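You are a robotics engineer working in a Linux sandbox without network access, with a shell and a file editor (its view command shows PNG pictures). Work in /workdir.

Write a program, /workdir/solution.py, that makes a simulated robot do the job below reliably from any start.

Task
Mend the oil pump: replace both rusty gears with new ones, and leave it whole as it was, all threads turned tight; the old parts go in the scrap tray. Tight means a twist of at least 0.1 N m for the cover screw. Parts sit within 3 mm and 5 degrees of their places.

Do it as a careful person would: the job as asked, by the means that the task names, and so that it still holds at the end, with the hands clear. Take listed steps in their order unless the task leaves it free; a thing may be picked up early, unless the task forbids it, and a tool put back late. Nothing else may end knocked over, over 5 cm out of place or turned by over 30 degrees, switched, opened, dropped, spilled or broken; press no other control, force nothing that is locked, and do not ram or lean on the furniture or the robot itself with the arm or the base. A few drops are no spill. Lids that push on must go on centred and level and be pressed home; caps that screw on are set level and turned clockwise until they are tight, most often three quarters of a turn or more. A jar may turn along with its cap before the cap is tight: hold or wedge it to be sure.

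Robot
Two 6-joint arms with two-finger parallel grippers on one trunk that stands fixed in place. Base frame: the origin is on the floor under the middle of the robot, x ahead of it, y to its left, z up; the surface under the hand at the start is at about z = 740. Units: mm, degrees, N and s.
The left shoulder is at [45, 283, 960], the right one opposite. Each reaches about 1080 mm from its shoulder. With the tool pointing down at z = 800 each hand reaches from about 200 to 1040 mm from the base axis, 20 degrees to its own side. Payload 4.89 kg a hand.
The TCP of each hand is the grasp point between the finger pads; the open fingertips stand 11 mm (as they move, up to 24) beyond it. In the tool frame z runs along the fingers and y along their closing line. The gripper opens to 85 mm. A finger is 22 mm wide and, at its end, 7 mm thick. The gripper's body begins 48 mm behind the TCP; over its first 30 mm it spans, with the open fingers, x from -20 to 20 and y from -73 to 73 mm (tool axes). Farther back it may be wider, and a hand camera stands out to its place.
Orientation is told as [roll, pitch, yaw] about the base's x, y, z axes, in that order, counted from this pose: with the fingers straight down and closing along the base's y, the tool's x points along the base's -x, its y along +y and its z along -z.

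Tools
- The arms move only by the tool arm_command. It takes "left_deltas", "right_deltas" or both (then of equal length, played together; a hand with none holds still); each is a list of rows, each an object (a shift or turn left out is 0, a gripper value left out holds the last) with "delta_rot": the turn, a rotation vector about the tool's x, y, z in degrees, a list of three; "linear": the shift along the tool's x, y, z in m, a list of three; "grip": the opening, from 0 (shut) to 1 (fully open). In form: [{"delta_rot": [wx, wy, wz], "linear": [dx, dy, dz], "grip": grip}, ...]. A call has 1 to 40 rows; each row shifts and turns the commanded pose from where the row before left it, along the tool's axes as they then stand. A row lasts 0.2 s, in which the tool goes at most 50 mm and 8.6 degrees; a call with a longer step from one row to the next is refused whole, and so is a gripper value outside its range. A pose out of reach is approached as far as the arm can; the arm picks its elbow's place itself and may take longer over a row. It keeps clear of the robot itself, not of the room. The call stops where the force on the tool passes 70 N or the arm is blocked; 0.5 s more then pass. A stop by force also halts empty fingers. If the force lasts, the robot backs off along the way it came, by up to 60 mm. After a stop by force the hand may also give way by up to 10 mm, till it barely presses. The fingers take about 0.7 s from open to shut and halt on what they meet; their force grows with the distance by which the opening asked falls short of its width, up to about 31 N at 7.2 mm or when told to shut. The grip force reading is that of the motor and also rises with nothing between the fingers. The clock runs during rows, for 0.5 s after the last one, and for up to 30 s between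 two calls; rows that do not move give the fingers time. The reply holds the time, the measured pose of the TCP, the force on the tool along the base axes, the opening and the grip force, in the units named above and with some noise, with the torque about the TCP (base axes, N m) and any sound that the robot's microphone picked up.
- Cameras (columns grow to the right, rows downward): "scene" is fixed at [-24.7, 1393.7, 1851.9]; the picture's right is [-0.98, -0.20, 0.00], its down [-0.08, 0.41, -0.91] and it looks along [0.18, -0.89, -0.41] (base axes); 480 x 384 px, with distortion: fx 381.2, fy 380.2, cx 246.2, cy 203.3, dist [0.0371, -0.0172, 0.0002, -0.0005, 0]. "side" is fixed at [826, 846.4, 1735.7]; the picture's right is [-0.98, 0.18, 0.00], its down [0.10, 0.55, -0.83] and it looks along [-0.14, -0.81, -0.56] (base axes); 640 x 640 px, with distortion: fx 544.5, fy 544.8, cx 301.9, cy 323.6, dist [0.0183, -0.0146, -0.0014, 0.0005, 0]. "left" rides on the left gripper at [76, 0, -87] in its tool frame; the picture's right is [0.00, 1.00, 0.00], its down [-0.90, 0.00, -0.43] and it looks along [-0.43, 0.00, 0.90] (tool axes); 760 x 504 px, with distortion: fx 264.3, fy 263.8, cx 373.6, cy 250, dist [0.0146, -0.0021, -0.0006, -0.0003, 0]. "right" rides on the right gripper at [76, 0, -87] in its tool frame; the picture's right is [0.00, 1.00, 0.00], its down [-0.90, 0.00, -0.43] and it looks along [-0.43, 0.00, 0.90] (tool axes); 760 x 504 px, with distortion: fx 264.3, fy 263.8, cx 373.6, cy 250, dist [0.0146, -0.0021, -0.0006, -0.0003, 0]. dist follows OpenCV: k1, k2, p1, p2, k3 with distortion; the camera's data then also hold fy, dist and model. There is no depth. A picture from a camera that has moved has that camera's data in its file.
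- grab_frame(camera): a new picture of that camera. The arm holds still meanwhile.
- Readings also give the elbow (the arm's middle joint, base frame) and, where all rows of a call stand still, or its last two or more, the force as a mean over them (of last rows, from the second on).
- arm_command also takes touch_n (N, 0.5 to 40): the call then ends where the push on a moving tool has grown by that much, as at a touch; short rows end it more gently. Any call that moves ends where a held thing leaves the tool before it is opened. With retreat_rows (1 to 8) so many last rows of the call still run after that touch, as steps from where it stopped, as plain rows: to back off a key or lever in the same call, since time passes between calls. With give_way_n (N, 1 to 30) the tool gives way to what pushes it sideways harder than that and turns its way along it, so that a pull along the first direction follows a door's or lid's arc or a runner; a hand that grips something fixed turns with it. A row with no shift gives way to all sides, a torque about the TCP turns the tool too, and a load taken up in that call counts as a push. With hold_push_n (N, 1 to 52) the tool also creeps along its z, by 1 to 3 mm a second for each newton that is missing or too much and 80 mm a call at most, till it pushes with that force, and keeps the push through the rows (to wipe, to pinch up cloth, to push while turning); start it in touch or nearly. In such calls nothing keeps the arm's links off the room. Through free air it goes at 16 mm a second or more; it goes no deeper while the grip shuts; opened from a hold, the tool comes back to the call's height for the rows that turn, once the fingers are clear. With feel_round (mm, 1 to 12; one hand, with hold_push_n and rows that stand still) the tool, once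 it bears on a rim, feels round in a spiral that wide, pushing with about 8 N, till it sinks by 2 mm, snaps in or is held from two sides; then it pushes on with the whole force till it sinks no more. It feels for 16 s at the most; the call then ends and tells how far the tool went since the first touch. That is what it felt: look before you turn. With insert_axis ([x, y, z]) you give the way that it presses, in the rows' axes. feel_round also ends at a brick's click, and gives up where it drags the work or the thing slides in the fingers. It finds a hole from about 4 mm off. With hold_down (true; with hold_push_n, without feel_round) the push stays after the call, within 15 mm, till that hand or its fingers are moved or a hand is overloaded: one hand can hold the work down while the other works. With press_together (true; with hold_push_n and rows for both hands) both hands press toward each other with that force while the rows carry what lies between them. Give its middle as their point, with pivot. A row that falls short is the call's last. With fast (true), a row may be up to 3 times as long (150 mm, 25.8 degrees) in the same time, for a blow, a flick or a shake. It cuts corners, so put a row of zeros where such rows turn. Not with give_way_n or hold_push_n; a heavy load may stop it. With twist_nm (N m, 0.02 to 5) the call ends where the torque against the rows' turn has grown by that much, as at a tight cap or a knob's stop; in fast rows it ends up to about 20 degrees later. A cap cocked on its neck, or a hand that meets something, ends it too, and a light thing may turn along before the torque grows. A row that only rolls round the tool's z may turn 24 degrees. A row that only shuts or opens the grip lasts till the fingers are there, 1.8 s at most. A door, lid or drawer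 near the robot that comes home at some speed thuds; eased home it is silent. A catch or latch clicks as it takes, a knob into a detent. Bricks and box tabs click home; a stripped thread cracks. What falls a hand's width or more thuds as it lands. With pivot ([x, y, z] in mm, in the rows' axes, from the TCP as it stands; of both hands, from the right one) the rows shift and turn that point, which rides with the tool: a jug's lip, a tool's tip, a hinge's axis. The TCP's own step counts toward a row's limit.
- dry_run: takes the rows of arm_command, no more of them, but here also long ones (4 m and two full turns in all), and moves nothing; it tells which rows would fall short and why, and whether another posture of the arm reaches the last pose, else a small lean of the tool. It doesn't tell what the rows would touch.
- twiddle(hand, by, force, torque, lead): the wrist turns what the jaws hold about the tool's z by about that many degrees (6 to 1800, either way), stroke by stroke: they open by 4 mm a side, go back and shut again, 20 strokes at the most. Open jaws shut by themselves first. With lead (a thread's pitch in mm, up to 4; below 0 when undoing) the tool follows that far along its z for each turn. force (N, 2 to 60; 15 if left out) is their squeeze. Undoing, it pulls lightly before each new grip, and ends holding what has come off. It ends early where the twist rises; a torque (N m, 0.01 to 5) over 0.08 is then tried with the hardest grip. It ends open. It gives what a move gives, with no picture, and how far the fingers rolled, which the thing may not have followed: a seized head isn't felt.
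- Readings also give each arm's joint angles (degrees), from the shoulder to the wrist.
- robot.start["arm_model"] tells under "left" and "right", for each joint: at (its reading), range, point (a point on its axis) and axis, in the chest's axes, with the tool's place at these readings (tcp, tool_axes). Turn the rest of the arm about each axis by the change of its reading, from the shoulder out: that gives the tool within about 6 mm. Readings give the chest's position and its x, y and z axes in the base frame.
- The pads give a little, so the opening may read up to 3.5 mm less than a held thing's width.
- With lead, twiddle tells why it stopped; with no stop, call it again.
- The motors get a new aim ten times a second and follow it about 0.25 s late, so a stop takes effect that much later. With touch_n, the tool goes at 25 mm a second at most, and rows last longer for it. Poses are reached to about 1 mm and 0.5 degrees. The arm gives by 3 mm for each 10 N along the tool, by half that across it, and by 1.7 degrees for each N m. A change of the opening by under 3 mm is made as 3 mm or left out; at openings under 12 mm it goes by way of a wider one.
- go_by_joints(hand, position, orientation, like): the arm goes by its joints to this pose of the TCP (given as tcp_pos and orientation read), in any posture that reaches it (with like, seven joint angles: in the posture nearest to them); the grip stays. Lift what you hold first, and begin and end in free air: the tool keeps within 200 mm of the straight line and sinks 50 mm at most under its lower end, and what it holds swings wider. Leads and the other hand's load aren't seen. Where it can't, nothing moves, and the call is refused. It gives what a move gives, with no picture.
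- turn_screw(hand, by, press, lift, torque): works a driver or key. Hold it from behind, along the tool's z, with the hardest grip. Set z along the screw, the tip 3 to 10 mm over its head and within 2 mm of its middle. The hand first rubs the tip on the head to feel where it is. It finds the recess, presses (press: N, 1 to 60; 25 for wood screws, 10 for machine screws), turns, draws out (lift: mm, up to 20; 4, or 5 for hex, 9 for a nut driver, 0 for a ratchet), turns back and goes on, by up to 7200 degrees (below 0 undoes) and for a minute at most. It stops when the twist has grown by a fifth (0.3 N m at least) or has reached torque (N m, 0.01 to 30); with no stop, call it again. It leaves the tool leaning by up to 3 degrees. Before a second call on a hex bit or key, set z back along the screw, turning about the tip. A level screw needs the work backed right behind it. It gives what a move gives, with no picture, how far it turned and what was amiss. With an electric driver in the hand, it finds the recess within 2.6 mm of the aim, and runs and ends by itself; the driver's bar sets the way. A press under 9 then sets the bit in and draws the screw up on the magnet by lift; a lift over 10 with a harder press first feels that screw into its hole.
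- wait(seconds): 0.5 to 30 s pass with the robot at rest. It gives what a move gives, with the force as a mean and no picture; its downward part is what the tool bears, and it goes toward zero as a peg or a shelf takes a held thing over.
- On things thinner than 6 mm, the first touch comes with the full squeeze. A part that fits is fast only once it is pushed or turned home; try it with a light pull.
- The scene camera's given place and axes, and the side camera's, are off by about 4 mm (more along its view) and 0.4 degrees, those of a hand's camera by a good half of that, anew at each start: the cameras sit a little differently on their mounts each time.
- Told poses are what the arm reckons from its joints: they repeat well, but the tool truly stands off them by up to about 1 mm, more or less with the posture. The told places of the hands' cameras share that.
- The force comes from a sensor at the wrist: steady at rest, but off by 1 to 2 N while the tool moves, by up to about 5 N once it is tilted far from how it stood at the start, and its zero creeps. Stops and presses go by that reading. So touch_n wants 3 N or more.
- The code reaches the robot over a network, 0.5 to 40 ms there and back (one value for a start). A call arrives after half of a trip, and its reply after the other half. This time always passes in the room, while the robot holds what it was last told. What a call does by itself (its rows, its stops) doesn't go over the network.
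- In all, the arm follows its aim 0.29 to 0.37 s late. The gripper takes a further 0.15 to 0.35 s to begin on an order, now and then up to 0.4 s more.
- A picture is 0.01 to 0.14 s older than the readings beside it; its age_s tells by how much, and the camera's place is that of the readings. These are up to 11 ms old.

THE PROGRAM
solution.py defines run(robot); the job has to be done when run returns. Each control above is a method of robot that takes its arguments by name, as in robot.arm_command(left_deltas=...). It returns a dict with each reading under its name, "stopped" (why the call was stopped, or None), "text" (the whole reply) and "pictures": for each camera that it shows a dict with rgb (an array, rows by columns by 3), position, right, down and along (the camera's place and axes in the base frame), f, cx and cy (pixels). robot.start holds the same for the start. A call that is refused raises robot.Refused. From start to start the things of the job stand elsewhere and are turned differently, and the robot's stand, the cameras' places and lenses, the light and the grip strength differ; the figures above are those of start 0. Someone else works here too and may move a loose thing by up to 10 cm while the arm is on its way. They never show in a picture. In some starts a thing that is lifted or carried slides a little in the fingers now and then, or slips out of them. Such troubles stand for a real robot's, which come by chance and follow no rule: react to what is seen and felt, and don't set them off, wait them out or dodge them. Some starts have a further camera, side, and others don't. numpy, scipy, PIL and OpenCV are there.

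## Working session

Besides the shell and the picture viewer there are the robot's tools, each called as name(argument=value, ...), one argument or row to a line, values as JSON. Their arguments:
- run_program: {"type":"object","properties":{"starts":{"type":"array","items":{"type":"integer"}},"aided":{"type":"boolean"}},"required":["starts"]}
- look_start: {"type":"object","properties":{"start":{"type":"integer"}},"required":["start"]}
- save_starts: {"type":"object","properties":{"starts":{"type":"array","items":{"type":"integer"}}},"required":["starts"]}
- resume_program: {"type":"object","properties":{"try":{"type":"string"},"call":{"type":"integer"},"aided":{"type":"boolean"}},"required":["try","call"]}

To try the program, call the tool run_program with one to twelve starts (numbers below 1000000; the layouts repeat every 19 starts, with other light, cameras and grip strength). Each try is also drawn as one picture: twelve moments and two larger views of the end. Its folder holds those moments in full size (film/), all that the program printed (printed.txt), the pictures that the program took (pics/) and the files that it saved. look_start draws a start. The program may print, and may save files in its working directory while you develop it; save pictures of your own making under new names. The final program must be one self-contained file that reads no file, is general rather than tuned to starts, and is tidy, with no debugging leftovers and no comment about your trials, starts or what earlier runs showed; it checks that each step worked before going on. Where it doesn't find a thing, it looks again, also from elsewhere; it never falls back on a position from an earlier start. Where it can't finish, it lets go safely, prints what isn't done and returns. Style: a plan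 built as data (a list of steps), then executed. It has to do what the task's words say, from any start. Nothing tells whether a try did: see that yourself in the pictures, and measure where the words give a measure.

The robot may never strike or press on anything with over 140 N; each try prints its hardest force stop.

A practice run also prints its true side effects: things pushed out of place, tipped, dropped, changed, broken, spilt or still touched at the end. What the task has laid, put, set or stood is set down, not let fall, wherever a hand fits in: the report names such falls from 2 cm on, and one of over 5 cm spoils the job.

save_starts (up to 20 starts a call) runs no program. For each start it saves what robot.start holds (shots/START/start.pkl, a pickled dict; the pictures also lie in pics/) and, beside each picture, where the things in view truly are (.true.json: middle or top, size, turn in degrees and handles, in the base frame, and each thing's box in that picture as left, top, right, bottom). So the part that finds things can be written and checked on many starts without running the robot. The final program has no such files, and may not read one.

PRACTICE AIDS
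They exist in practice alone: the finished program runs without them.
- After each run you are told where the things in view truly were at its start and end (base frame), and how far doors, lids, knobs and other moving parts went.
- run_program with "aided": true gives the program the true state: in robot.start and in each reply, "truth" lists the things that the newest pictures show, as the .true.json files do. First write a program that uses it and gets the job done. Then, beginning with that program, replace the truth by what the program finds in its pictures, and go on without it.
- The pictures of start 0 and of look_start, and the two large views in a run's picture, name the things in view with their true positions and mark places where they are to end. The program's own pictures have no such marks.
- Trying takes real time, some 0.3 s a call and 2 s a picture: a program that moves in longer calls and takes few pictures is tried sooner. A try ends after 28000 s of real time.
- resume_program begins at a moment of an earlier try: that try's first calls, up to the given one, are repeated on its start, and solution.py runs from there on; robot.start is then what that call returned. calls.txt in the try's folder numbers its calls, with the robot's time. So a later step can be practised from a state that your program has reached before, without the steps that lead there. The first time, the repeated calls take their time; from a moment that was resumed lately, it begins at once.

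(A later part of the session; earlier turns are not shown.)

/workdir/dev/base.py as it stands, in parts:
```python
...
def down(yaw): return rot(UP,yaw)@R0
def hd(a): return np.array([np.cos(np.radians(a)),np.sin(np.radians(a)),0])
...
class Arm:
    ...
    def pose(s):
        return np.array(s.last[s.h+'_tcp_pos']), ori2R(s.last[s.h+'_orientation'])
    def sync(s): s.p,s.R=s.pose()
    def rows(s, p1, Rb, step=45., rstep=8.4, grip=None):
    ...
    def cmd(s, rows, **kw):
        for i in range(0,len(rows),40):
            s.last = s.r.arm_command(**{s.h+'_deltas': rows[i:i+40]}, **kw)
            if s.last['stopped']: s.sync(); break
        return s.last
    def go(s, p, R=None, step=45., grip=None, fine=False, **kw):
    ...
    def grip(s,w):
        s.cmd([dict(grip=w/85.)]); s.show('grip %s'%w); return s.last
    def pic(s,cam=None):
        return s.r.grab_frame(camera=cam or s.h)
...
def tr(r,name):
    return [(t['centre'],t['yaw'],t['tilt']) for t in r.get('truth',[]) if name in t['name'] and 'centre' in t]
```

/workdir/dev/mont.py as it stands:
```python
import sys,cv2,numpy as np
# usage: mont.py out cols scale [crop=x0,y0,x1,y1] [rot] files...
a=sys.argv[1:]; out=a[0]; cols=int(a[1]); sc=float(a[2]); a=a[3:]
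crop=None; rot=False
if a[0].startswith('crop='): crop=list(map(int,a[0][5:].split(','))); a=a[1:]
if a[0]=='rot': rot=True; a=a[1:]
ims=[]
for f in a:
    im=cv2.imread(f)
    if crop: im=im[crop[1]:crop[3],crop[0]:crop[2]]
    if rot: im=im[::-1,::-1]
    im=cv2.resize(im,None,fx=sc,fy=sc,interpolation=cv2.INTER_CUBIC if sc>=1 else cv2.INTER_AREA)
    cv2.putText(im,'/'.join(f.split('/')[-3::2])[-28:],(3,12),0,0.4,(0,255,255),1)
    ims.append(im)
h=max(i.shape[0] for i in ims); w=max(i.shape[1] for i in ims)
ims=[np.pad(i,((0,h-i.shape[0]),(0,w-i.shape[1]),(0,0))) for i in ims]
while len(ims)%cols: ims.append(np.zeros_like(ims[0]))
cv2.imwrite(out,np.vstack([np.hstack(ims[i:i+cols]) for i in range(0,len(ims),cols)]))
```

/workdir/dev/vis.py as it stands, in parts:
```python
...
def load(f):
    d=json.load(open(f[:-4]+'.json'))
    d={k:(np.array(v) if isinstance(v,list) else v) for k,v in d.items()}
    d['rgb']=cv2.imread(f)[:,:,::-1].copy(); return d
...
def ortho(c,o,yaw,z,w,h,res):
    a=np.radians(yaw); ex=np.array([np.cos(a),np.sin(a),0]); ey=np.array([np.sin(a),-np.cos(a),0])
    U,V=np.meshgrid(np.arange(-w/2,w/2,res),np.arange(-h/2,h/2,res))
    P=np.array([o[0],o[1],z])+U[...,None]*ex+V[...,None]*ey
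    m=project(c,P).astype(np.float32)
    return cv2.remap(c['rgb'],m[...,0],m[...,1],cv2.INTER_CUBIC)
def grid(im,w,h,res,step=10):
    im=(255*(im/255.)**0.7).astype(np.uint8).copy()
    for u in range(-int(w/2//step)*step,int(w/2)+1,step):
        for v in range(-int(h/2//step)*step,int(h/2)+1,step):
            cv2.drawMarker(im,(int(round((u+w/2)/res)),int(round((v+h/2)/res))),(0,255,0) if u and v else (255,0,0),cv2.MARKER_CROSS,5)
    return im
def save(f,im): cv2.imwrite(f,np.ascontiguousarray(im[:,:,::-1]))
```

View /tmp/m.png

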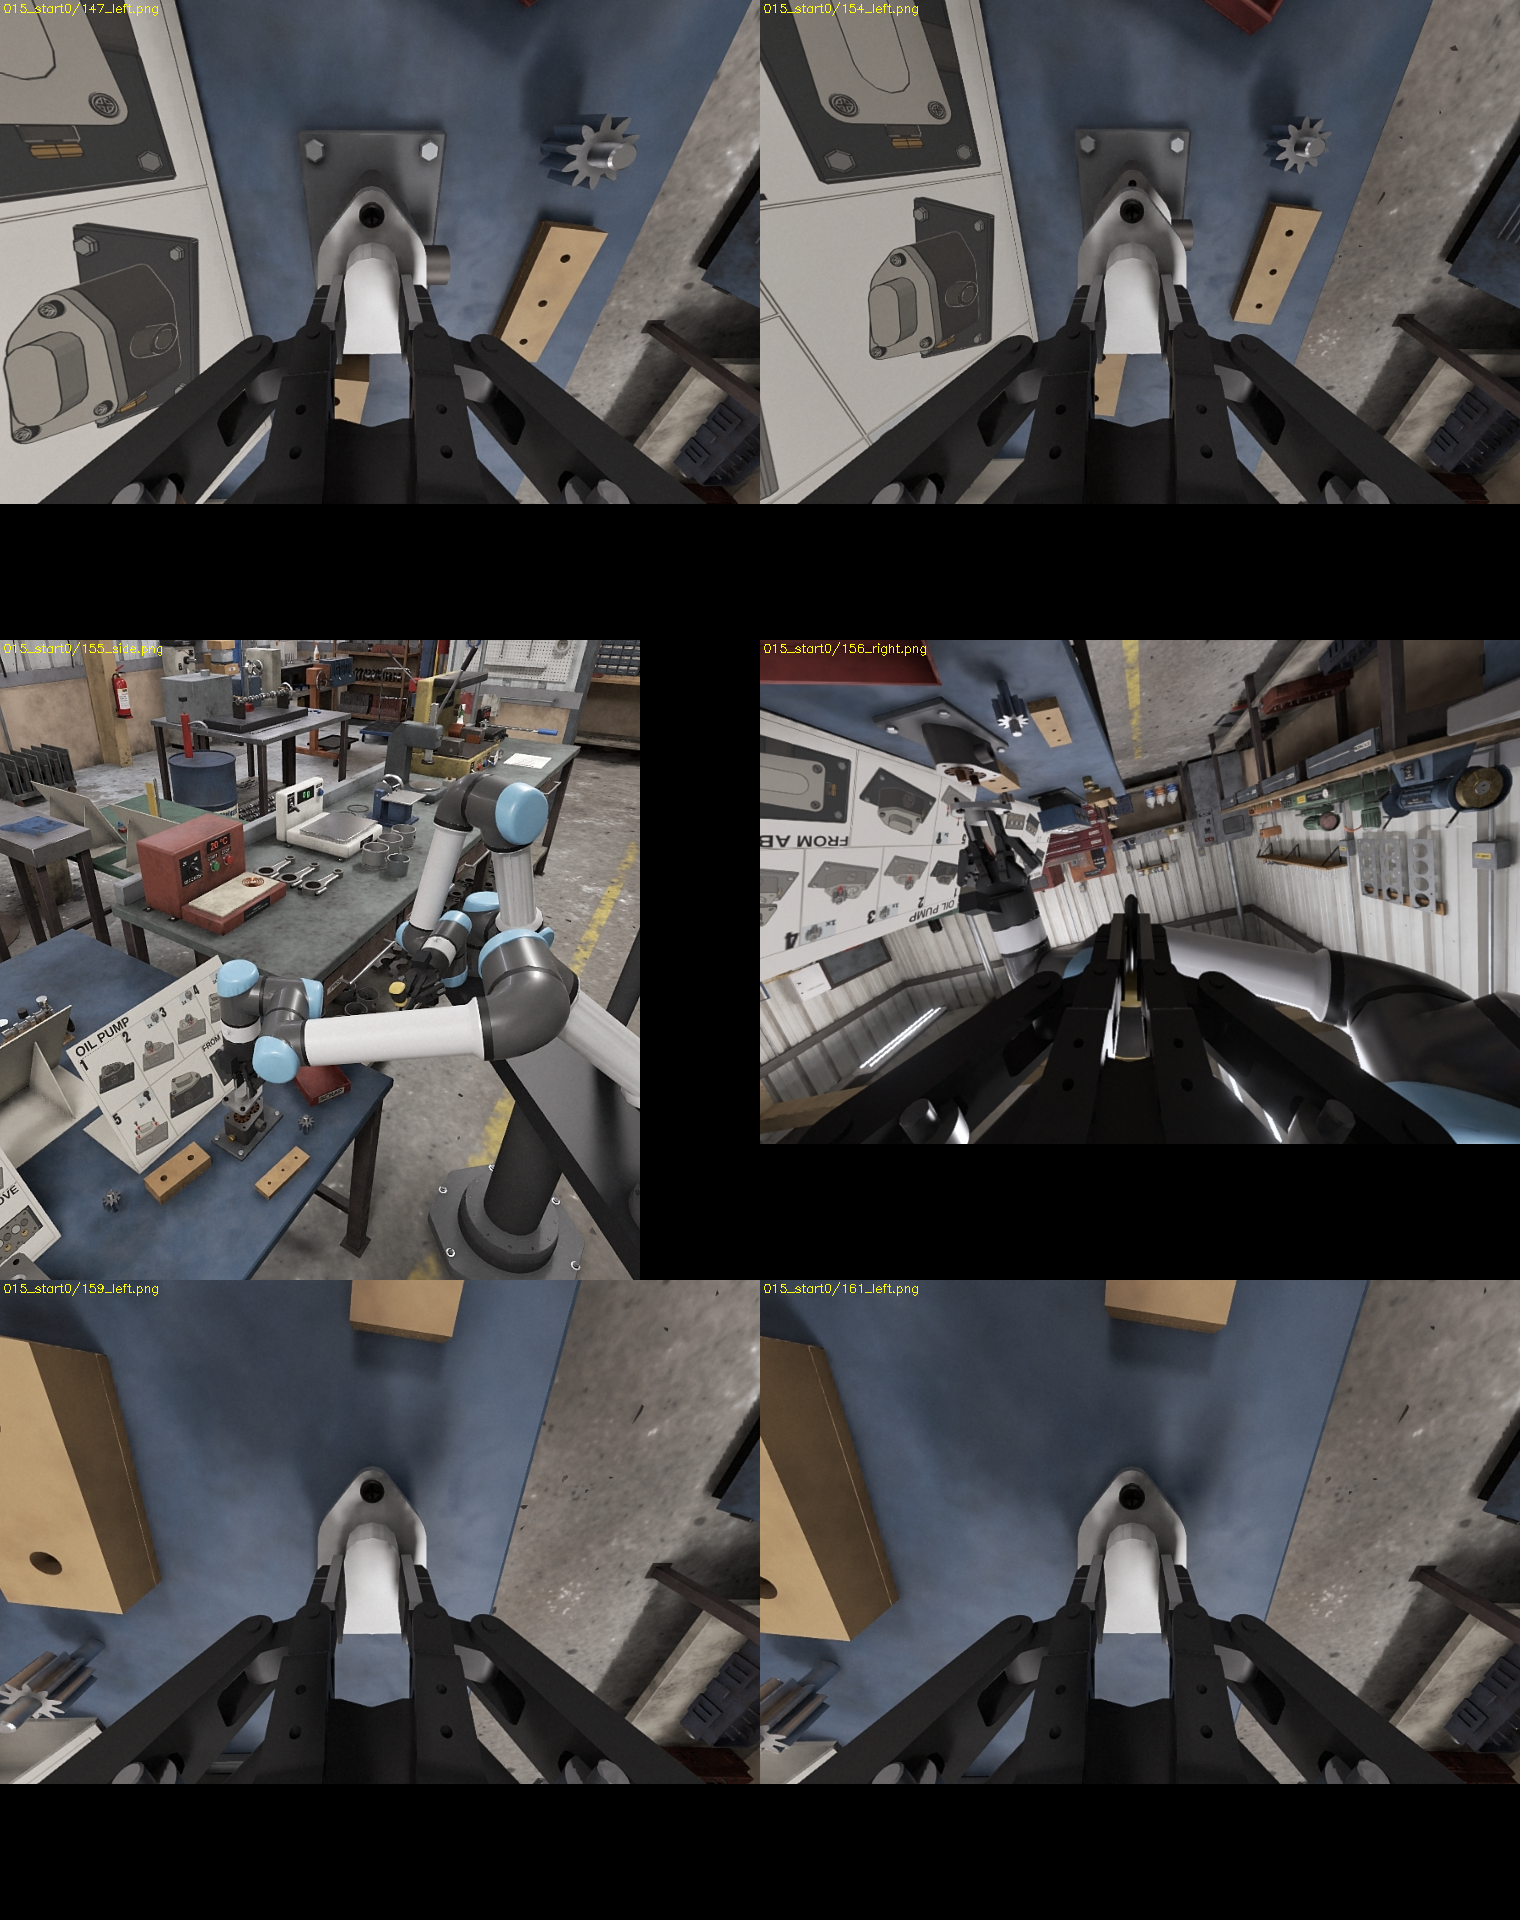

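View /tmp/m2.png

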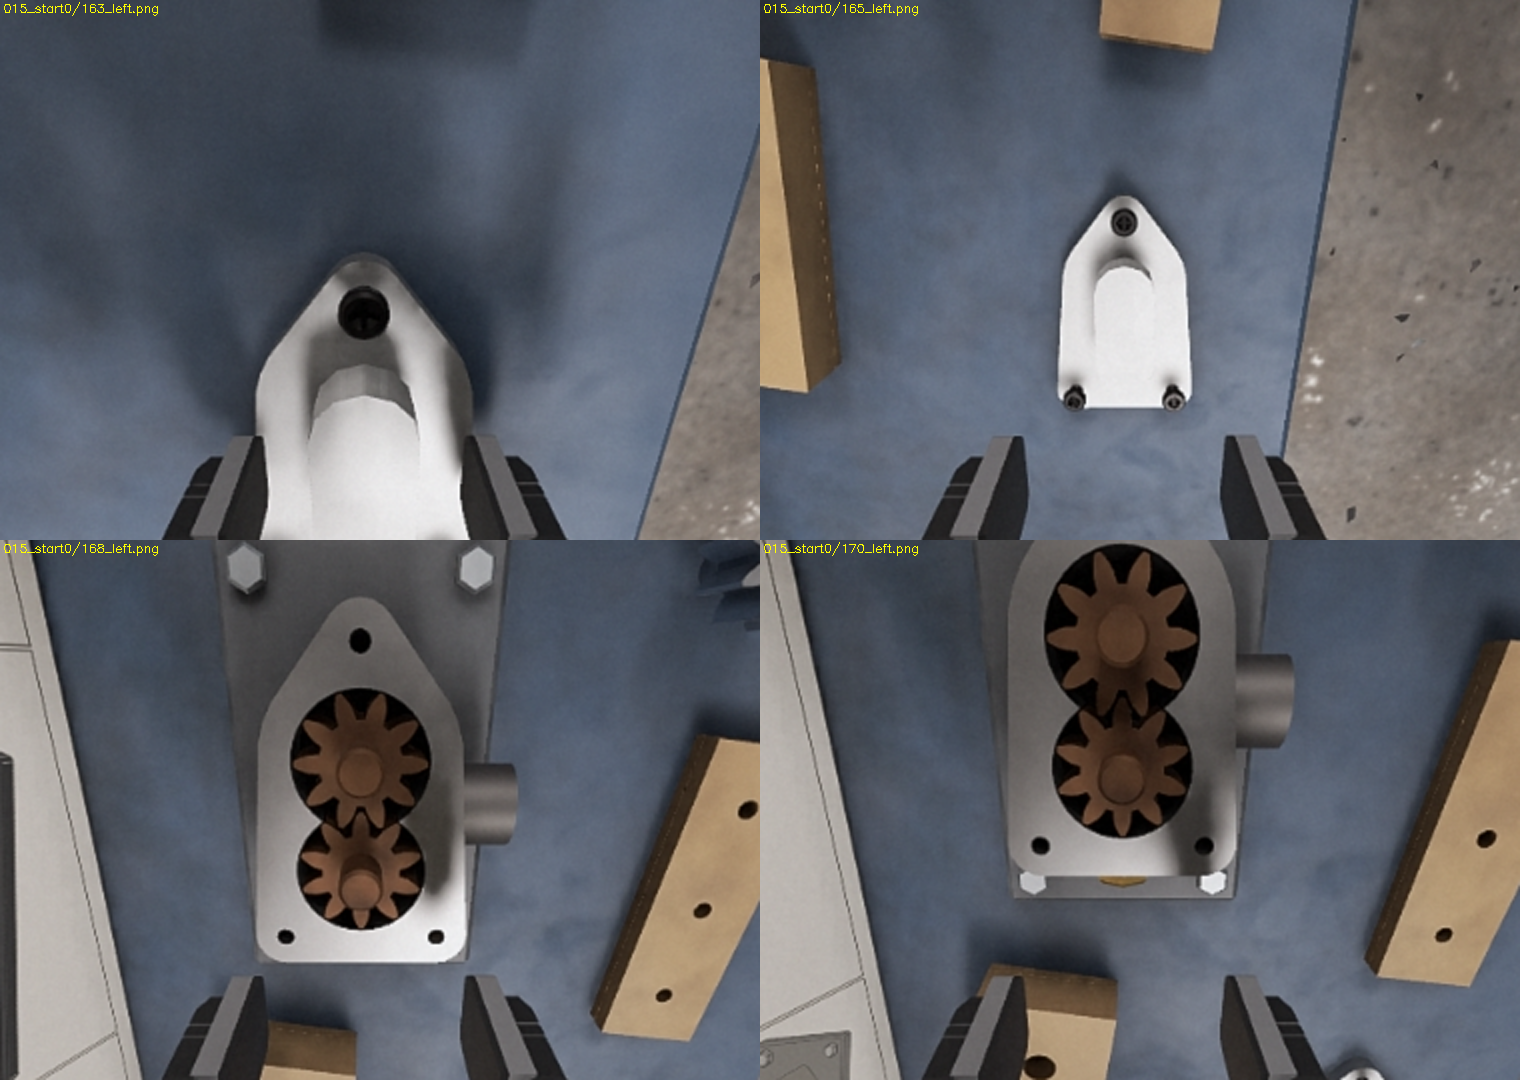

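```bash
cd /workdir && cat > /tmp/a.py <<'EOF'
import sys; sys.path.insert(0,'dev')
from vis import *
from scipy.spatial.transform import Rotation as Rot
def corr(c,t=(0.82,-0.28,-4.13),r=(-0.36,0.18,0.15)):
    c=dict(c); M=np.column_stack([c['right'],c['down'],c['along']])
    c['position']=c['position']+M@np.array(t); M=M@Rot.from_rotvec(r,degrees=True).as_matrix()
    c['right'],c['down'],c['along']=M.T; return c
ims=[]
for f in ['168','170']:
    c=corr(load(f'runs/015_start0/pics/{f}_left.png'))
    ims.append(grid(ortho(c,(795.55,32.5),-135,798,110,76,0.1),110,76,0.1))
save('/tmp/m.png',np.vstack(ims))
EOF
python3 /tmp/a.py
```

```text
(no output)
```

View /tmp/m.png

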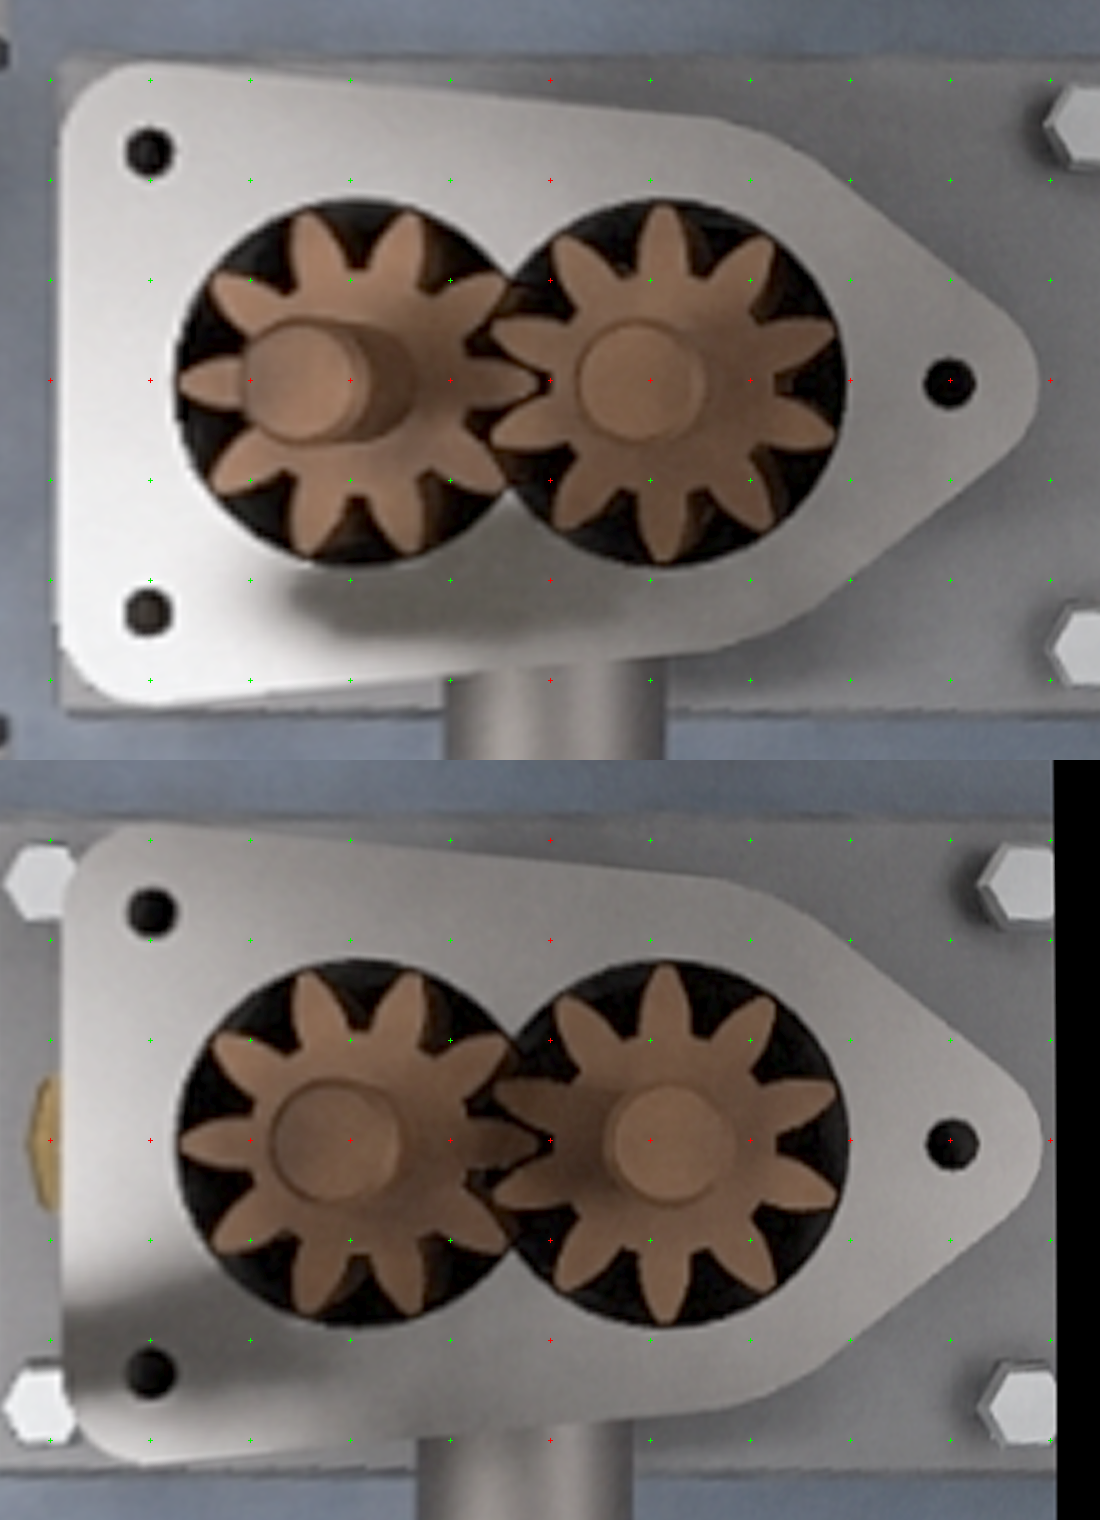

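```bash
cd /workdir && tail -2 runs/015_start0/calls.txt; cat > dev/e15.py <<'EOF'
def run(robot):
    L=Arm(robot,'left'); t0=time.time()
    ex,ey=hd(-135),hd(-45); o=np.array([795.5,32.6,0])
    g=o-19.2*ex; R=down(45)
    L.pic()
    L.go(g+[0,0,850],R,grip=26,fine=True); L.go(g+[0,0,823],step=15,fine=True); L.grip(0); L.pic()
    L.go(g+[0,0,856],touch_n=10); print(tr(L.last,'rusty')); L.pic()
    def attempt(dx,dy,a):
        q=g+dx*ex+dy*ey; Ra=down(45+a)
        L.sync(); L.go(g+[0,0,857]+[3,0,0],Ra); L.go(q+[0,0,855],Ra,fine=True); p0=L.pose()[0]
        L.cmd(L.rows(q+[0,0,823],Ra),touch_n=6); p=L.pose()[0]
        print('TRY',dx,dy,a,'from',np.round([(p0-g)@ex,(p0-g)@ey],1),'z',p[2],'F',L.last['left_ft_force'],tr(L.last,'rusty'))
        L.sync(); L.go([*p[:2],856])
    for a in [(0,0,0),(0,.7,0),(0,1.4,0),(0,2.2,0),(-.8,0,0),(-1.6,0,0),(1.2,0,0),(0,0,5),(0,0,10),(0,0,18)]: attempt(*a)
    L.pic()
    print(time.time()-t0)
EOF
cat dev/base.py dev/e15.py > solution.py
```

```text
132 297.2 s arm_command
133 297.2 s grab_frame
```

resume_program(
  try="015_start0",
  call=133,
  aided=true,
)

```text
start 0: the program ran to its end; ended at 354 s after 56 calls; force stops 0; side effects: pump old gear is still touched; pump driver is still touched; picture: runs/016_start0/film.png
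truly, at the start (base frame, mm): new gear middle [673.0, 69.0, 768.0], turned 162.0 degrees; new gear middle [1073.0, 183.0, 768.0], turned 25.0 degrees; pump cover middle [796.0, 33.0, 810.0], turned -135.0 degrees; cover screw middle [808.0, 77.0, 800.0], turned -135.0 degrees; cover screw middle [841.0, 45.0, 800.0], turned -135.0 degrees; cover screw middle [768.0, 4.0, 800.0], turned -135.0 degrees; scrap tray top [618.0, -88.0, 744.0], turned -163.0 degrees; scrap tray middle [618.0, -88.0, 755.0], turned -163.0 degrees; screw block middle [739.0, 163.0, 747.0], turned -142.0 degrees; leaflet middle [943.0, -101.0, 873.0], turned -137.0 degrees
truly, at the end (base frame, mm): new gear middle [673.0, 69.0, 768.0], turned 162.0 degrees; new gear middle [1073.0, 183.0, 768.0], turned 25.0 degrees; pump cover middle [867.0, 265.0, 752.0], turned -135.0 degrees; cover screw middle [879.0, 309.0, 750.0], turned -127.0 degrees; cover screw middle [912.0, 277.0, 750.0], turned 69.0 degrees; cover screw middle [839.0, 236.0, 750.0], turned -134.0 degrees; rusty gear middle [809.0, 46.0, 817.0], turned -118.0 degrees; rusty gear middle [788.0, 25.0, 784.0], turned -118.0 degrees; scrap tray top [618.0, -88.0, 744.0], turned -163.0 degrees; stubby screwdriver middle [450.0, -14.0, 1018.0], turned 167.0 degrees; screw block middle [739.0, 163.0, 747.0], turned -142.0 degrees; gear block middle [950.0, 130.0, 755.0], turned -144.0 degrees; leaflet middle [943.0, -101.0, 873.0], turned -137.0 degrees; scrap tray middle [618.0, -88.0, 755.0], turned -163.0 degrees; precombustion cup middle [1011.0, 404.0, 749.0], turned -75.0 degrees
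.03, -0.06, 0.02] w 11.9 31.1 
l go [810.2  47.3 855. ] | t 331.4 [810.4, 47.5, 855.5] [-0.2, -0.3, 45.1] F [-0.3, -0.4, -1.4] T [0.04, -0.06, 0.01] w 11.9 31.0 
TRY -1.6 0 0 from [-1.9  0. ] z 844.0 F [-0.8, -0.4, -1.2] [([811.0, 48.0, 805.0], -135.0, 0), ([788.0, 25.0, 784.0], -118.0, 0)]
l go [810.3  47.5 856. ] | t 333.6 [810.3, 47.5, 855.8] [-0.2, -0.3, 45.1] F [-0.4, 0.6, -1.3] T [-0.12, -0.06, 0.01] w 11.9 30.8 
l go [812.1  46.2 857. ] | t 334.5 [812.5, 46.1, 856.2] [0.2, 0.2, 44.6] F [-0.6, 0.3, -1.4] T [-0.08, -0.1, 0.01] w 11.9 30.9 
l go [808.2  45.3 855. ] | t 336.3 [808.4, 45.3, 854.8] [-0.2, -0.3, 45.1] F [-0.4, 0.2, -1.8] T [-0.03, -0.07, 0.02] w 11.9 30.4 
TRY 1.2 0 0 from [1.1 0.1] z 822.8 F [0.4, 0.2, -0.8] [([809.0, 46.0, 784.0], -135.0, 1), ([788.0, 25.0, 784.0], -118.0, 0)]
l go [808.6  46.  856. ] | t 339.1 [808.4, 45.9, 855.6] [-0.1, -0.2, 45.1] F [-0.9, 0.5, -1.8] T [-0.11, -0.16, 0.0] w 11.9 30.9 
l go [812.1  46.2 857. ] | t 340.0 [812.3, 45.7, 857.4] [0.2, 0.2, 49.8] F [0.1, 0.5, -1.3] T [-0.12, -0.02, 0.01] w 11.9 31.2 
l go [809.1  46.2 855. ] | t 341.8 [809.3, 46.0, 855.0] [-0.2, -0.2, 50.3] F [-1.0, 0.5, -0.9] T [-0.1, -0.16, 0.01] w 11.9 30.6 
TRY 0 0 5 from [-0.   0.3] z 823.0 F [-0.9, -0.2, -1.7] [([810.0, 46.0, 785.0], -129.0, 1), ([788.0, 25.0, 784.0], -118.0, 0)]
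l go [808.8  45.8 856. ] | t 344.6 [808.9, 46.0, 855.6] [-0.1, -0.2, 50.3] F [-0.7, 0.1, -2.5] T [-0.04, -0.12, 0.0] w 11.9 30.6 
l go [812.1  46.2 857. ] | t 345.5 [811.9, 46.3, 857.3] [0.2, 0.2, 55.1] F [-0.6, 0.6, -1.2] T [-0.11, -0.11, 0.0] w 11.9 30.6 
l go [809.1  46.2 855. ] | t 346.3 [809.1, 46.0, 855.3] [0.2, 0.2, 55.0] F [-0.6, -0.1, -1.9] T [-0.01, -0.1, 0.03] w 11.9 30.2 
TRY 0 0 10 from [0.1 0.1] z 843.7 F [0.2, 0.2, -1.8] [([809.0, 46.0, 805.0], -126.0, 4), ([788.0, 25.0, 784.0], -118.0, 0)]
l go [809.4  46.2 856. ] | t 348.7 [809.5, 46.4, 856.0] [0.2, 0.2, 55.0] F [-0.2, 0.1, -2.0] T [-0.03, -0.05, -0.01] w 11.9 31.1 
l go [812.1  46.2 857. ] | t 349.6 [811.7, 45.8, 857.1] [0.0, -0.1, 62.9] F [-0.8, -0.4, -2.2] T [0.02, -0.12, -0.01] w 11.9 31.3 
l go [809.1  46.2 855. ] | t 351.3 [808.5, 45.7, 855.0] [0.0, -0.1, 62.9] F [-1.1, -0.2, -1.5] T [-0.01, -0.18, 0.02] w 11.9 30.9 
TRY 0 0 18 from [ 0.7 -0.1] z 843.1 F [-0.5, 1.2, 0.5] [([809.0, 46.0, 805.0], -118.0, 4), ([788.0, 25.0, 784.0], -118.0, 0)]
l go [809.2  47.  856. ] | t 353.8 [809.0, 47.0, 855.9] [0.0, -0.1, 62.9] F [-0.6, -0.7, -1.2] T [0.07, -0.11, 0.01] w 11.9 31.6 
100.60394644737244
```

```bash
cd /workdir && grep -v "^l go" runs/016_start0/printed.txt | cut -c1-200; head -5 runs/016_start0/printed.txt; python3 dev/mont.py /tmp/m2.png 2 2 crop=190,100,570,400 $(ls runs/016_start0/pics/*.png | tail -4)
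```

```text
l grip 0 | t 302.4 [808.9, 46.2, 822.8] [0.1, -0.4, 44.8] F [-0.6, -0.5, 0.6] T [-0.05, -0.22, 0.02] w 11.9 31.0 
[([810.0, 47.0, 818.0], -135.0, 1), ([788.0, 25.0, 784.0], -117.0, 0)]
TRY 0 0 0 from [-0.4 -0.2] z 823.0 F [-0.2, 0.1, -1.1] [([810.0, 46.0, 784.0], -135.0, 1), ([788.0, 25.0, 784.0], -117.0, 0)]
TRY 0 0.7 0 from [0.  0.9] z 823.5 F [-1.8, 1.7, -0.6] [([810.0, 46.0, 785.0], -135.0, 0), ([788.0, 25.0, 784.0], -117.0, 0)]
TRY 0 1.4 0 from [0.  0.8] z 823.5 F [-1.0, -0.1, -1.3] [([810.0, 46.0, 785.0], -135.0, 0), ([788.0, 25.0, 784.0], -117.0, 0)]
TRY 0 2.2 0 from [-0.3  2. ] z 843.2 F [-0.6, 0.4, -0.4] [([811.0, 45.0, 805.0], -135.0, 0), ([788.0, 25.0, 784.0], -118.0, 0)]
TRY -0.8 0 0 from [-0.5  0. ] z 823.3 F [-0.6, -0.1, -0.7] [([810.0, 47.0, 785.0], -135.0, 0), ([788.0, 25.0, 784.0], -118.0, 0)]
TRY -1.6 0 0 from [-1.9  0. ] z 844.0 F [-0.8, -0.4, -1.2] [([811.0, 48.0, 805.0], -135.0, 0), ([788.0, 25.0, 784.0], -118.0, 0)]
TRY 1.2 0 0 from [1.1 0.1] z 822.8 F [0.4, 0.2, -0.8] [([809.0, 46.0, 784.0], -135.0, 1), ([788.0, 25.0, 784.0], -118.0, 0)]
TRY 0 0 5 from [-0.   0.3] z 823.0 F [-0.9, -0.2, -1.7] [([810.0, 46.0, 785.0], -129.0, 1), ([788.0, 25.0, 784.0], -118.0, 0)]
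TRY 0 0 10 from [0.1 0.1] z 843.7 F [0.2, 0.2, -1.8] [([809.0, 46.0, 805.0], -126.0, 4), ([788.0, 25.0, 784.0], -118.0, 0)]
TRY 0 0 18 from [ 0.7 -0.1] z 843.1 F [-0.5, 1.2, 0.5] [([809.0, 46.0, 805.0], -118.0, 4), ([788.0, 25.0, 784.0], -118.0, 0)]
100.60394644737244
l go [809.1  46.2 850. ] | t 299.2 [808.7, 45.4, 850.0] [0.0, 0.3, 44.8] F [0.6, 0.7, 0.6] T [-0.12, 0.07, 0.02] w 25.6 0.0 
l go [809.1  46.2 823. ] | t 301.1 [808.7, 46.5, 823.8] [0.2, -0.4, 44.8] F [-0.3, 0.0, 0.2] T [-0.01, -0.06, 0.01] w 25.6 0.0 
l grip 0 | t 302.4 [808.9, 46.2, 822.8] [0.1, -0.4, 44.8] F [-0.6, -0.5, 0.6] T [-0.05, -0.22, 0.02] w 11.9 31.0 
l go [809.1  46.2 856. ] | t 304.4 [808.8, 46.4, 856.5] [0.1, -0.4, 44.8] F [-0.5, 0.2, -2.2] T [-0.06, -0.09, 0.0] w 11.9 30.6 
[([810.0, 47.0, 818.0], -135.0, 1), ([788.0, 25.0, 784.0], -117.0, 0)]
```

View /tmp/m2.png

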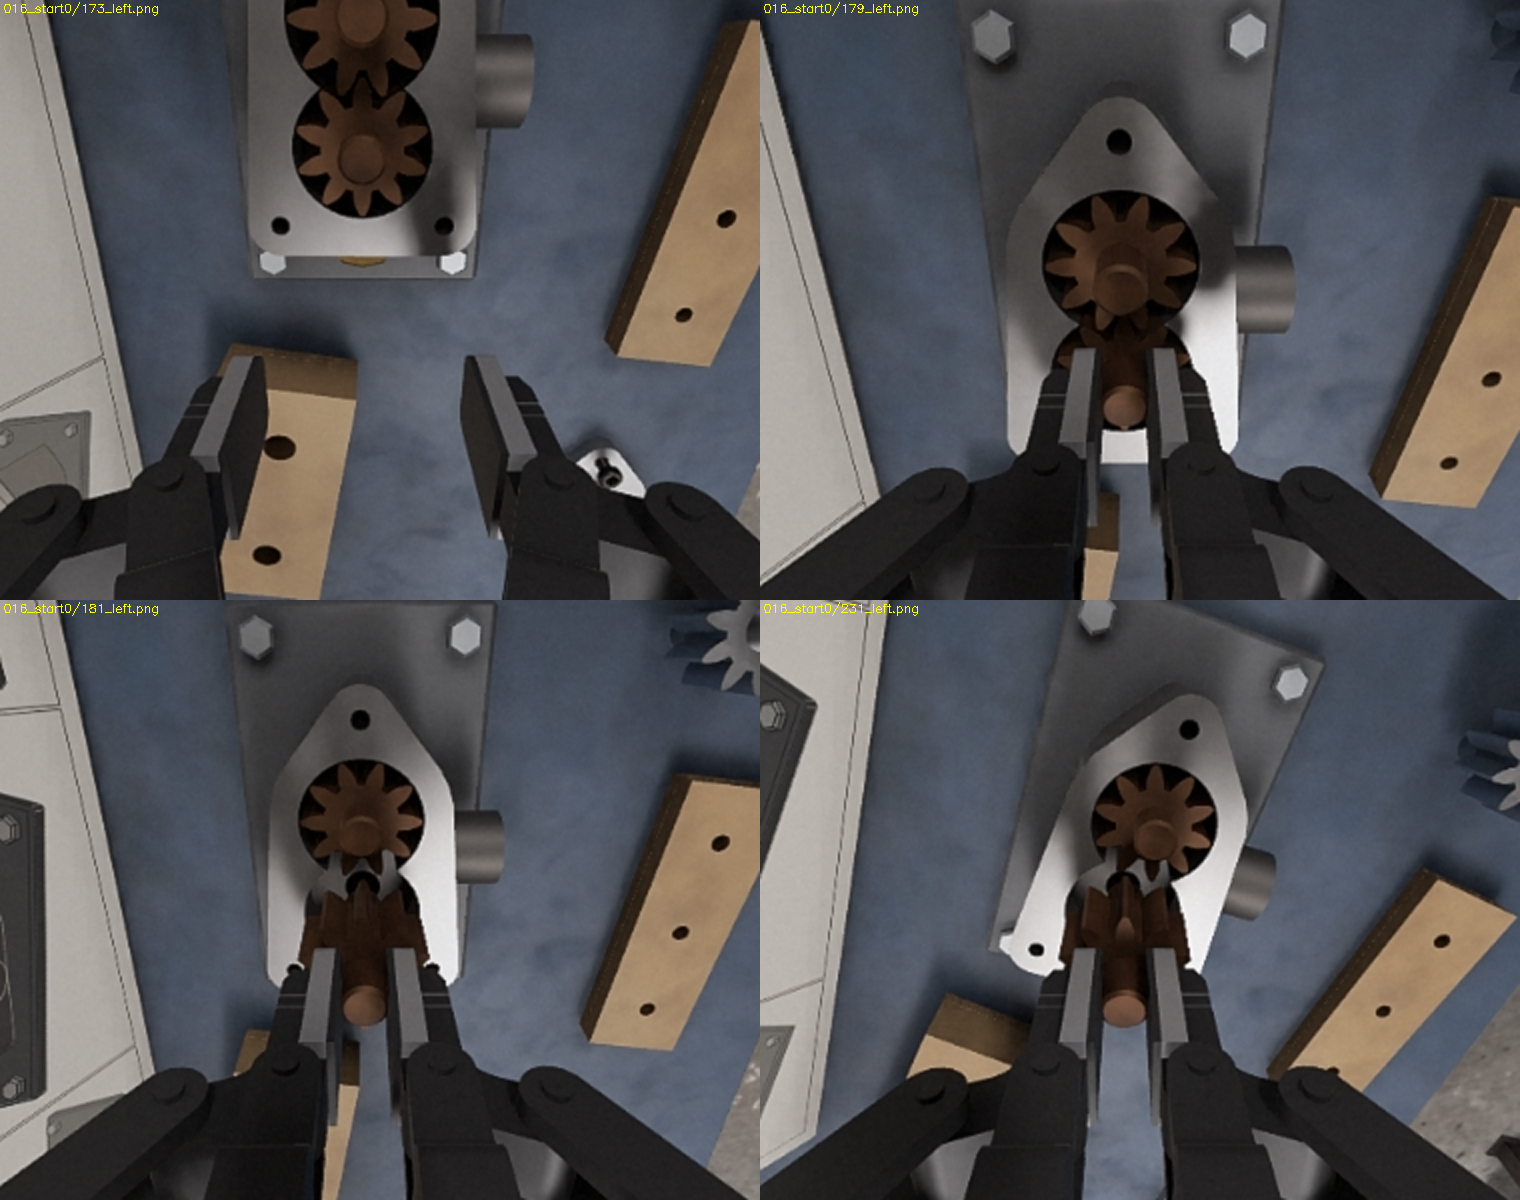

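```bash
cd /workdir && cat > /tmp/a.py <<'EOF'
import json,glob,pickle,numpy as np
hd=lambda a:np.array([np.cos(np.radians(a)),np.sin(np.radians(a))])
ex,ey=hd(-135),hd(-45)
for s in range(19):
    T={}
    for f in glob.glob(f'shots/{s}/pics/*.true.json'):
        d=json.load(open(f)); d=d if isinstance(d,list) else d.get('things',d)
        for t in d:
            if 'centre' in t: T[(t['name'],tuple(t['centre']))]=t
    o=np.array([t['centre'][:2] for t in T.values() if t['name']=='pump cover'][0])
    st=pickle.load(open(f'shots/{s}/start.pkl','rb'))
    out=[]
    for n in ['stubby','new gear','scrap','screw block','gear block','leaflet']:
        for t in T.values():
            if t['name'].startswith(n):
                c=np.array(t['centre'][:2]); 
                if abs((c-o)@ex)>500: continue
                out.append('%s(%d,%d,%d|%d)'%(n[:3] if n!='screw block' else 'sb',(c-o)@ex,(c-o)@ey,(t['yaw']+135+180)%360-180,np.linalg.norm(c-[60,420])))
    print(s,o,' '.join(out)); print('    ',st['left_tcp_pos'],st['left_orientation'],st['right_tcp_pos'],st['right_orientation'])
print(json.dumps(st['arm_model']['left']))
EOF
python3 /tmp/a.py
```

```text
0 [796.  33.] new(61,-112,-63|706) new(-301,89,160|1040) scr(211,-40,-28|754) sb(-51,-132,-7|726) lea(-9,198,-2|1025)
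     [557.1, 228.8, 1093.6] [0.0, 0.1, 0.0] [653.6, -274.4, 1050.8] [0.0, 0.1, 0.0]
1 [761.  -3.] stu(-202,-94,-2|805) new(4,-70,-24|749) new(-299,7,-91|943) scr(176,-7,-4|787) sb(-189,-35,0|851) lea(43,194,-1|1001)
     [546.3, 247.1, 1038.1] [0.0, -0.1, 0.0] [657.8, -313.3, 1105.7] [0.1, -0.2, -0.1]
2 [761. -74.] stu(-87,-108,21|772) new(-328,42,-50|1006) new(39,-113,82|739) scr(153,-33,-17|811) lea(15,197,1|1051)
     [514.2, 223.1, 1076.1] [0.0, 0.0, 0.0] [551.3, -264.7, 1057.8] [0.0, 0.0, 0.0]
3 [725. -38.] stu(-156,-149,-1|712) new(-69,-106,-179|721) new(-292,-58,-48|856) scr(184,-79,-20|715) sb(-220,-52,3|827) lea(24,197,0|999)
     [528.2, 186.0, 1024.6] [0.0, 0.0, 0.0] [513.9, -223.3, 1056.6] [0.1, 0.0, 0.0]
4 [796.  33.] stu(-226,-127,0|817) new(-89,-82,75|786) new(-19,-126,80|718) scr(182,-84,-9|712) lea(-18,207,3|1036)
     [635.9, 367.7, 1102.4] [0.0, 0.0, 0.1] [663.2, -288.8, 1051.5] [0.0, -0.1, 0.1]
5 [725. -38.] stu(-196,-104,6|770) new(20,-129,-87|676) new(-66,-87,156|737) scr(197,-86,-1|709) sb(-203,-35,-3|835) lea(24,194,-2|995)
     [532.7, 174.0, 1039.8] [0.0, 0.0, 0.0] [511.7, -228.3, 1077.1] [0.0, 0.0, 0.0]
6 [725. -38.] stu(-209,-100,2|779) new(-316,123,-39|1027) new(-78,-96,119|732) scr(188,-55,8|739) gea(-159,43,-13|892) lea(-55,202,-1|1017)
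     [514.7, 221.9, 1088.1] [0.0, 0.0, 0.0] [663.2, -243.2, 1019.2] [-0.1, -0.1, -0.1]
7 [725. -38.] stu(-171,-120,17|744) new(-67,-147,125|680) new(81,-101,108|696) scr(193,-38,12|757) sb(-184,-36,0|827) lea(35,212,2|1012)
     [571.9, 256.2, 1035.8] [0.0, -0.1, 0.0] [688.4, -311.7, 1020.6] [0.0, 0.0, 0.0]
8 [796.  33.] stu(-167,-135,22|778) new(-36,-130,-151|721) new(21,-147,-6|684) scr(205,-48,-14|747) sb(-173,-44,0|859) lea(-37,215,-2|1048)
     [599.0, 239.1, 1039.7] [0.0, 0.0, 0.0] [657.6, -175.9, 1002.7] [-0.1, 0.0, -0.2]
9 [796. -38.] new(-51,-136,-123|750) new(37,-129,138|732) scr(198,-62,11|781) lea(36,192,0|1048)
     [557.4, 232.0, 1090.1] [0.0, 0.0, 0.0] [605.2, -269.8, 1005.6] [0.0, 0.1, -0.1]
10 [725. -38.] stu(-222,-129,14|760) new(-301,50,155|956) new(-68,-105,141|721) scr(207,-42,23|754) sb(-171,-33,4|824) lea(13,204,3|1007)
     [572.2, 227.1, 1036.0] [0.0, 0.0, 0.0] [684.9, -256.1, 1014.5] [0.0, 0.0, 0.0]
11 [761. -73.] stu(-248,-104,20|838) new(-69,-128,-31|747) new(-312,86,-5|1037) scr(215,-48,-26|798) sb(-173,-27,-4|877) lea(-12,199,3|1055)
     [561.3, 240.6, 1019.6] [0.0, 0.0, 0.0] [631.0, -342.2, 1024.1] [0.0, 0.0, 0.0]
12 [725. -38.] stu(-221,-126,39|762) new(-101,-95,160|741) new(33,-111,-108|692) scr(154,-77,-29|717) lea(60,202,2|1000)
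     [525.9, 193.9, 1096.6] [0.0, 0.0, 0.0] [706.2, -289.5, 1005.1] [0.0, -0.1, 0.0]
13 [796. -38.] new(-321,-15,148|977) new(-4,-82,-90|787) scr(136,-81,-14|765) lea(92,211,-2|1060)
     [529.5, 184.6, 1106.8] [0.0, 0.0, 0.1] [645.1, -313.1, 1086.1] [0.0, -0.1, 0.0]
14 [796.  33.] stu(-53,-114,-27|743) new(-51,75,-116|919) new(-347,-24,-93|971) scr(151,-53,-13|746) sb(-201,-55,-11|863)
     [609.5, 280.9, 1037.9] [0.0, 0.0, 0.0] [564.5, -265.9, 1030.6] [0.0, 0.0, 0.0]
15 [796.  33.] stu(-203,-141,17|793) new(-74,-84,-6|779) new(5,-69,149|763) scr(202,-17,7|777) sb(-203,-39,4|878) lea(-10,193,2|1020)
     [621.7, 296.5, 1026.5] [0.0, 0.0, 0.0] [570.8, -186.3, 1045.1] [-0.1, 0.0, 0.1]
16 [796.  33.] stu(-226,-117,-18|825) new(-95,68,159|928) new(-66,-100,-1|761) scr(155,12,2|811) lea(12,214,-1|1035)
     [590.2, 326.2, 1036.1] [0.0, 0.0, -0.2] [595.5, -178.3, 1010.6] [0.0, 0.1, 0.1]
17 [867.  33.] new(57,-99,-100|782) new(-45,-99,11|819) scr(166,-91,-7|763)
     [540.9, 298.0, 1061.1] [0.1, -0.2, 0.0] [569.8, -189.3, 1011.9] [0.0, 0.0, 0.0]
18 [796. -38.] stu(-233,-117,-23|844) new(-98,-77,88|821) new(-28,-111,-89|766) scr(137,-100,-8|746) lea(79,217,1|1068)
     [634.6, 323.2, 1094.6] [0.0, 0.0, 0.0] [672.2, -286.6, 1084.8] [0.0, 0.0, 0.0]
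{"at": [-3.73, 10.49, 0.0, 85.52, 95.98, 90.0, -3.75], "range": [[-170.0, 170.0], [-95.0, 112.0], [0.0, 0.0], [2.0, 164.0], [-66.0, 273.0], [-170.0, 170.0], [-175.0, 175.0]], "point": [[60.0, 420.0, 0.0], [69.0, 282.3, 0.0], [69.0, 282.3, 0.0], [137.7, 418.0, 417.9], [526.7, 443.4, 376.9], [534.9, 316.7, 376.9], [634.7, 323.2, 276.9]], "axis": [[0.0, 0.0, -1.0], [-0.0651, 0.9979, 0.0], [0.0, 0.0, 0.0], [-0.0651, 0.9979, 0.0], [0.0651, -0.9979, 0.0], [0.9979, 0.0651, -0.0004], [0.0004, 0.0001, 1.0]], "slides": [false, false, false, false, false, false, false], "tcp": [634.6, 323.2, 134.8], "tool_axes": [[-1.0, 0.0004, 0.0004], [0.0004, 1.0, -0.0001], [-0.0004, -0.0001, -1.0]]}
```

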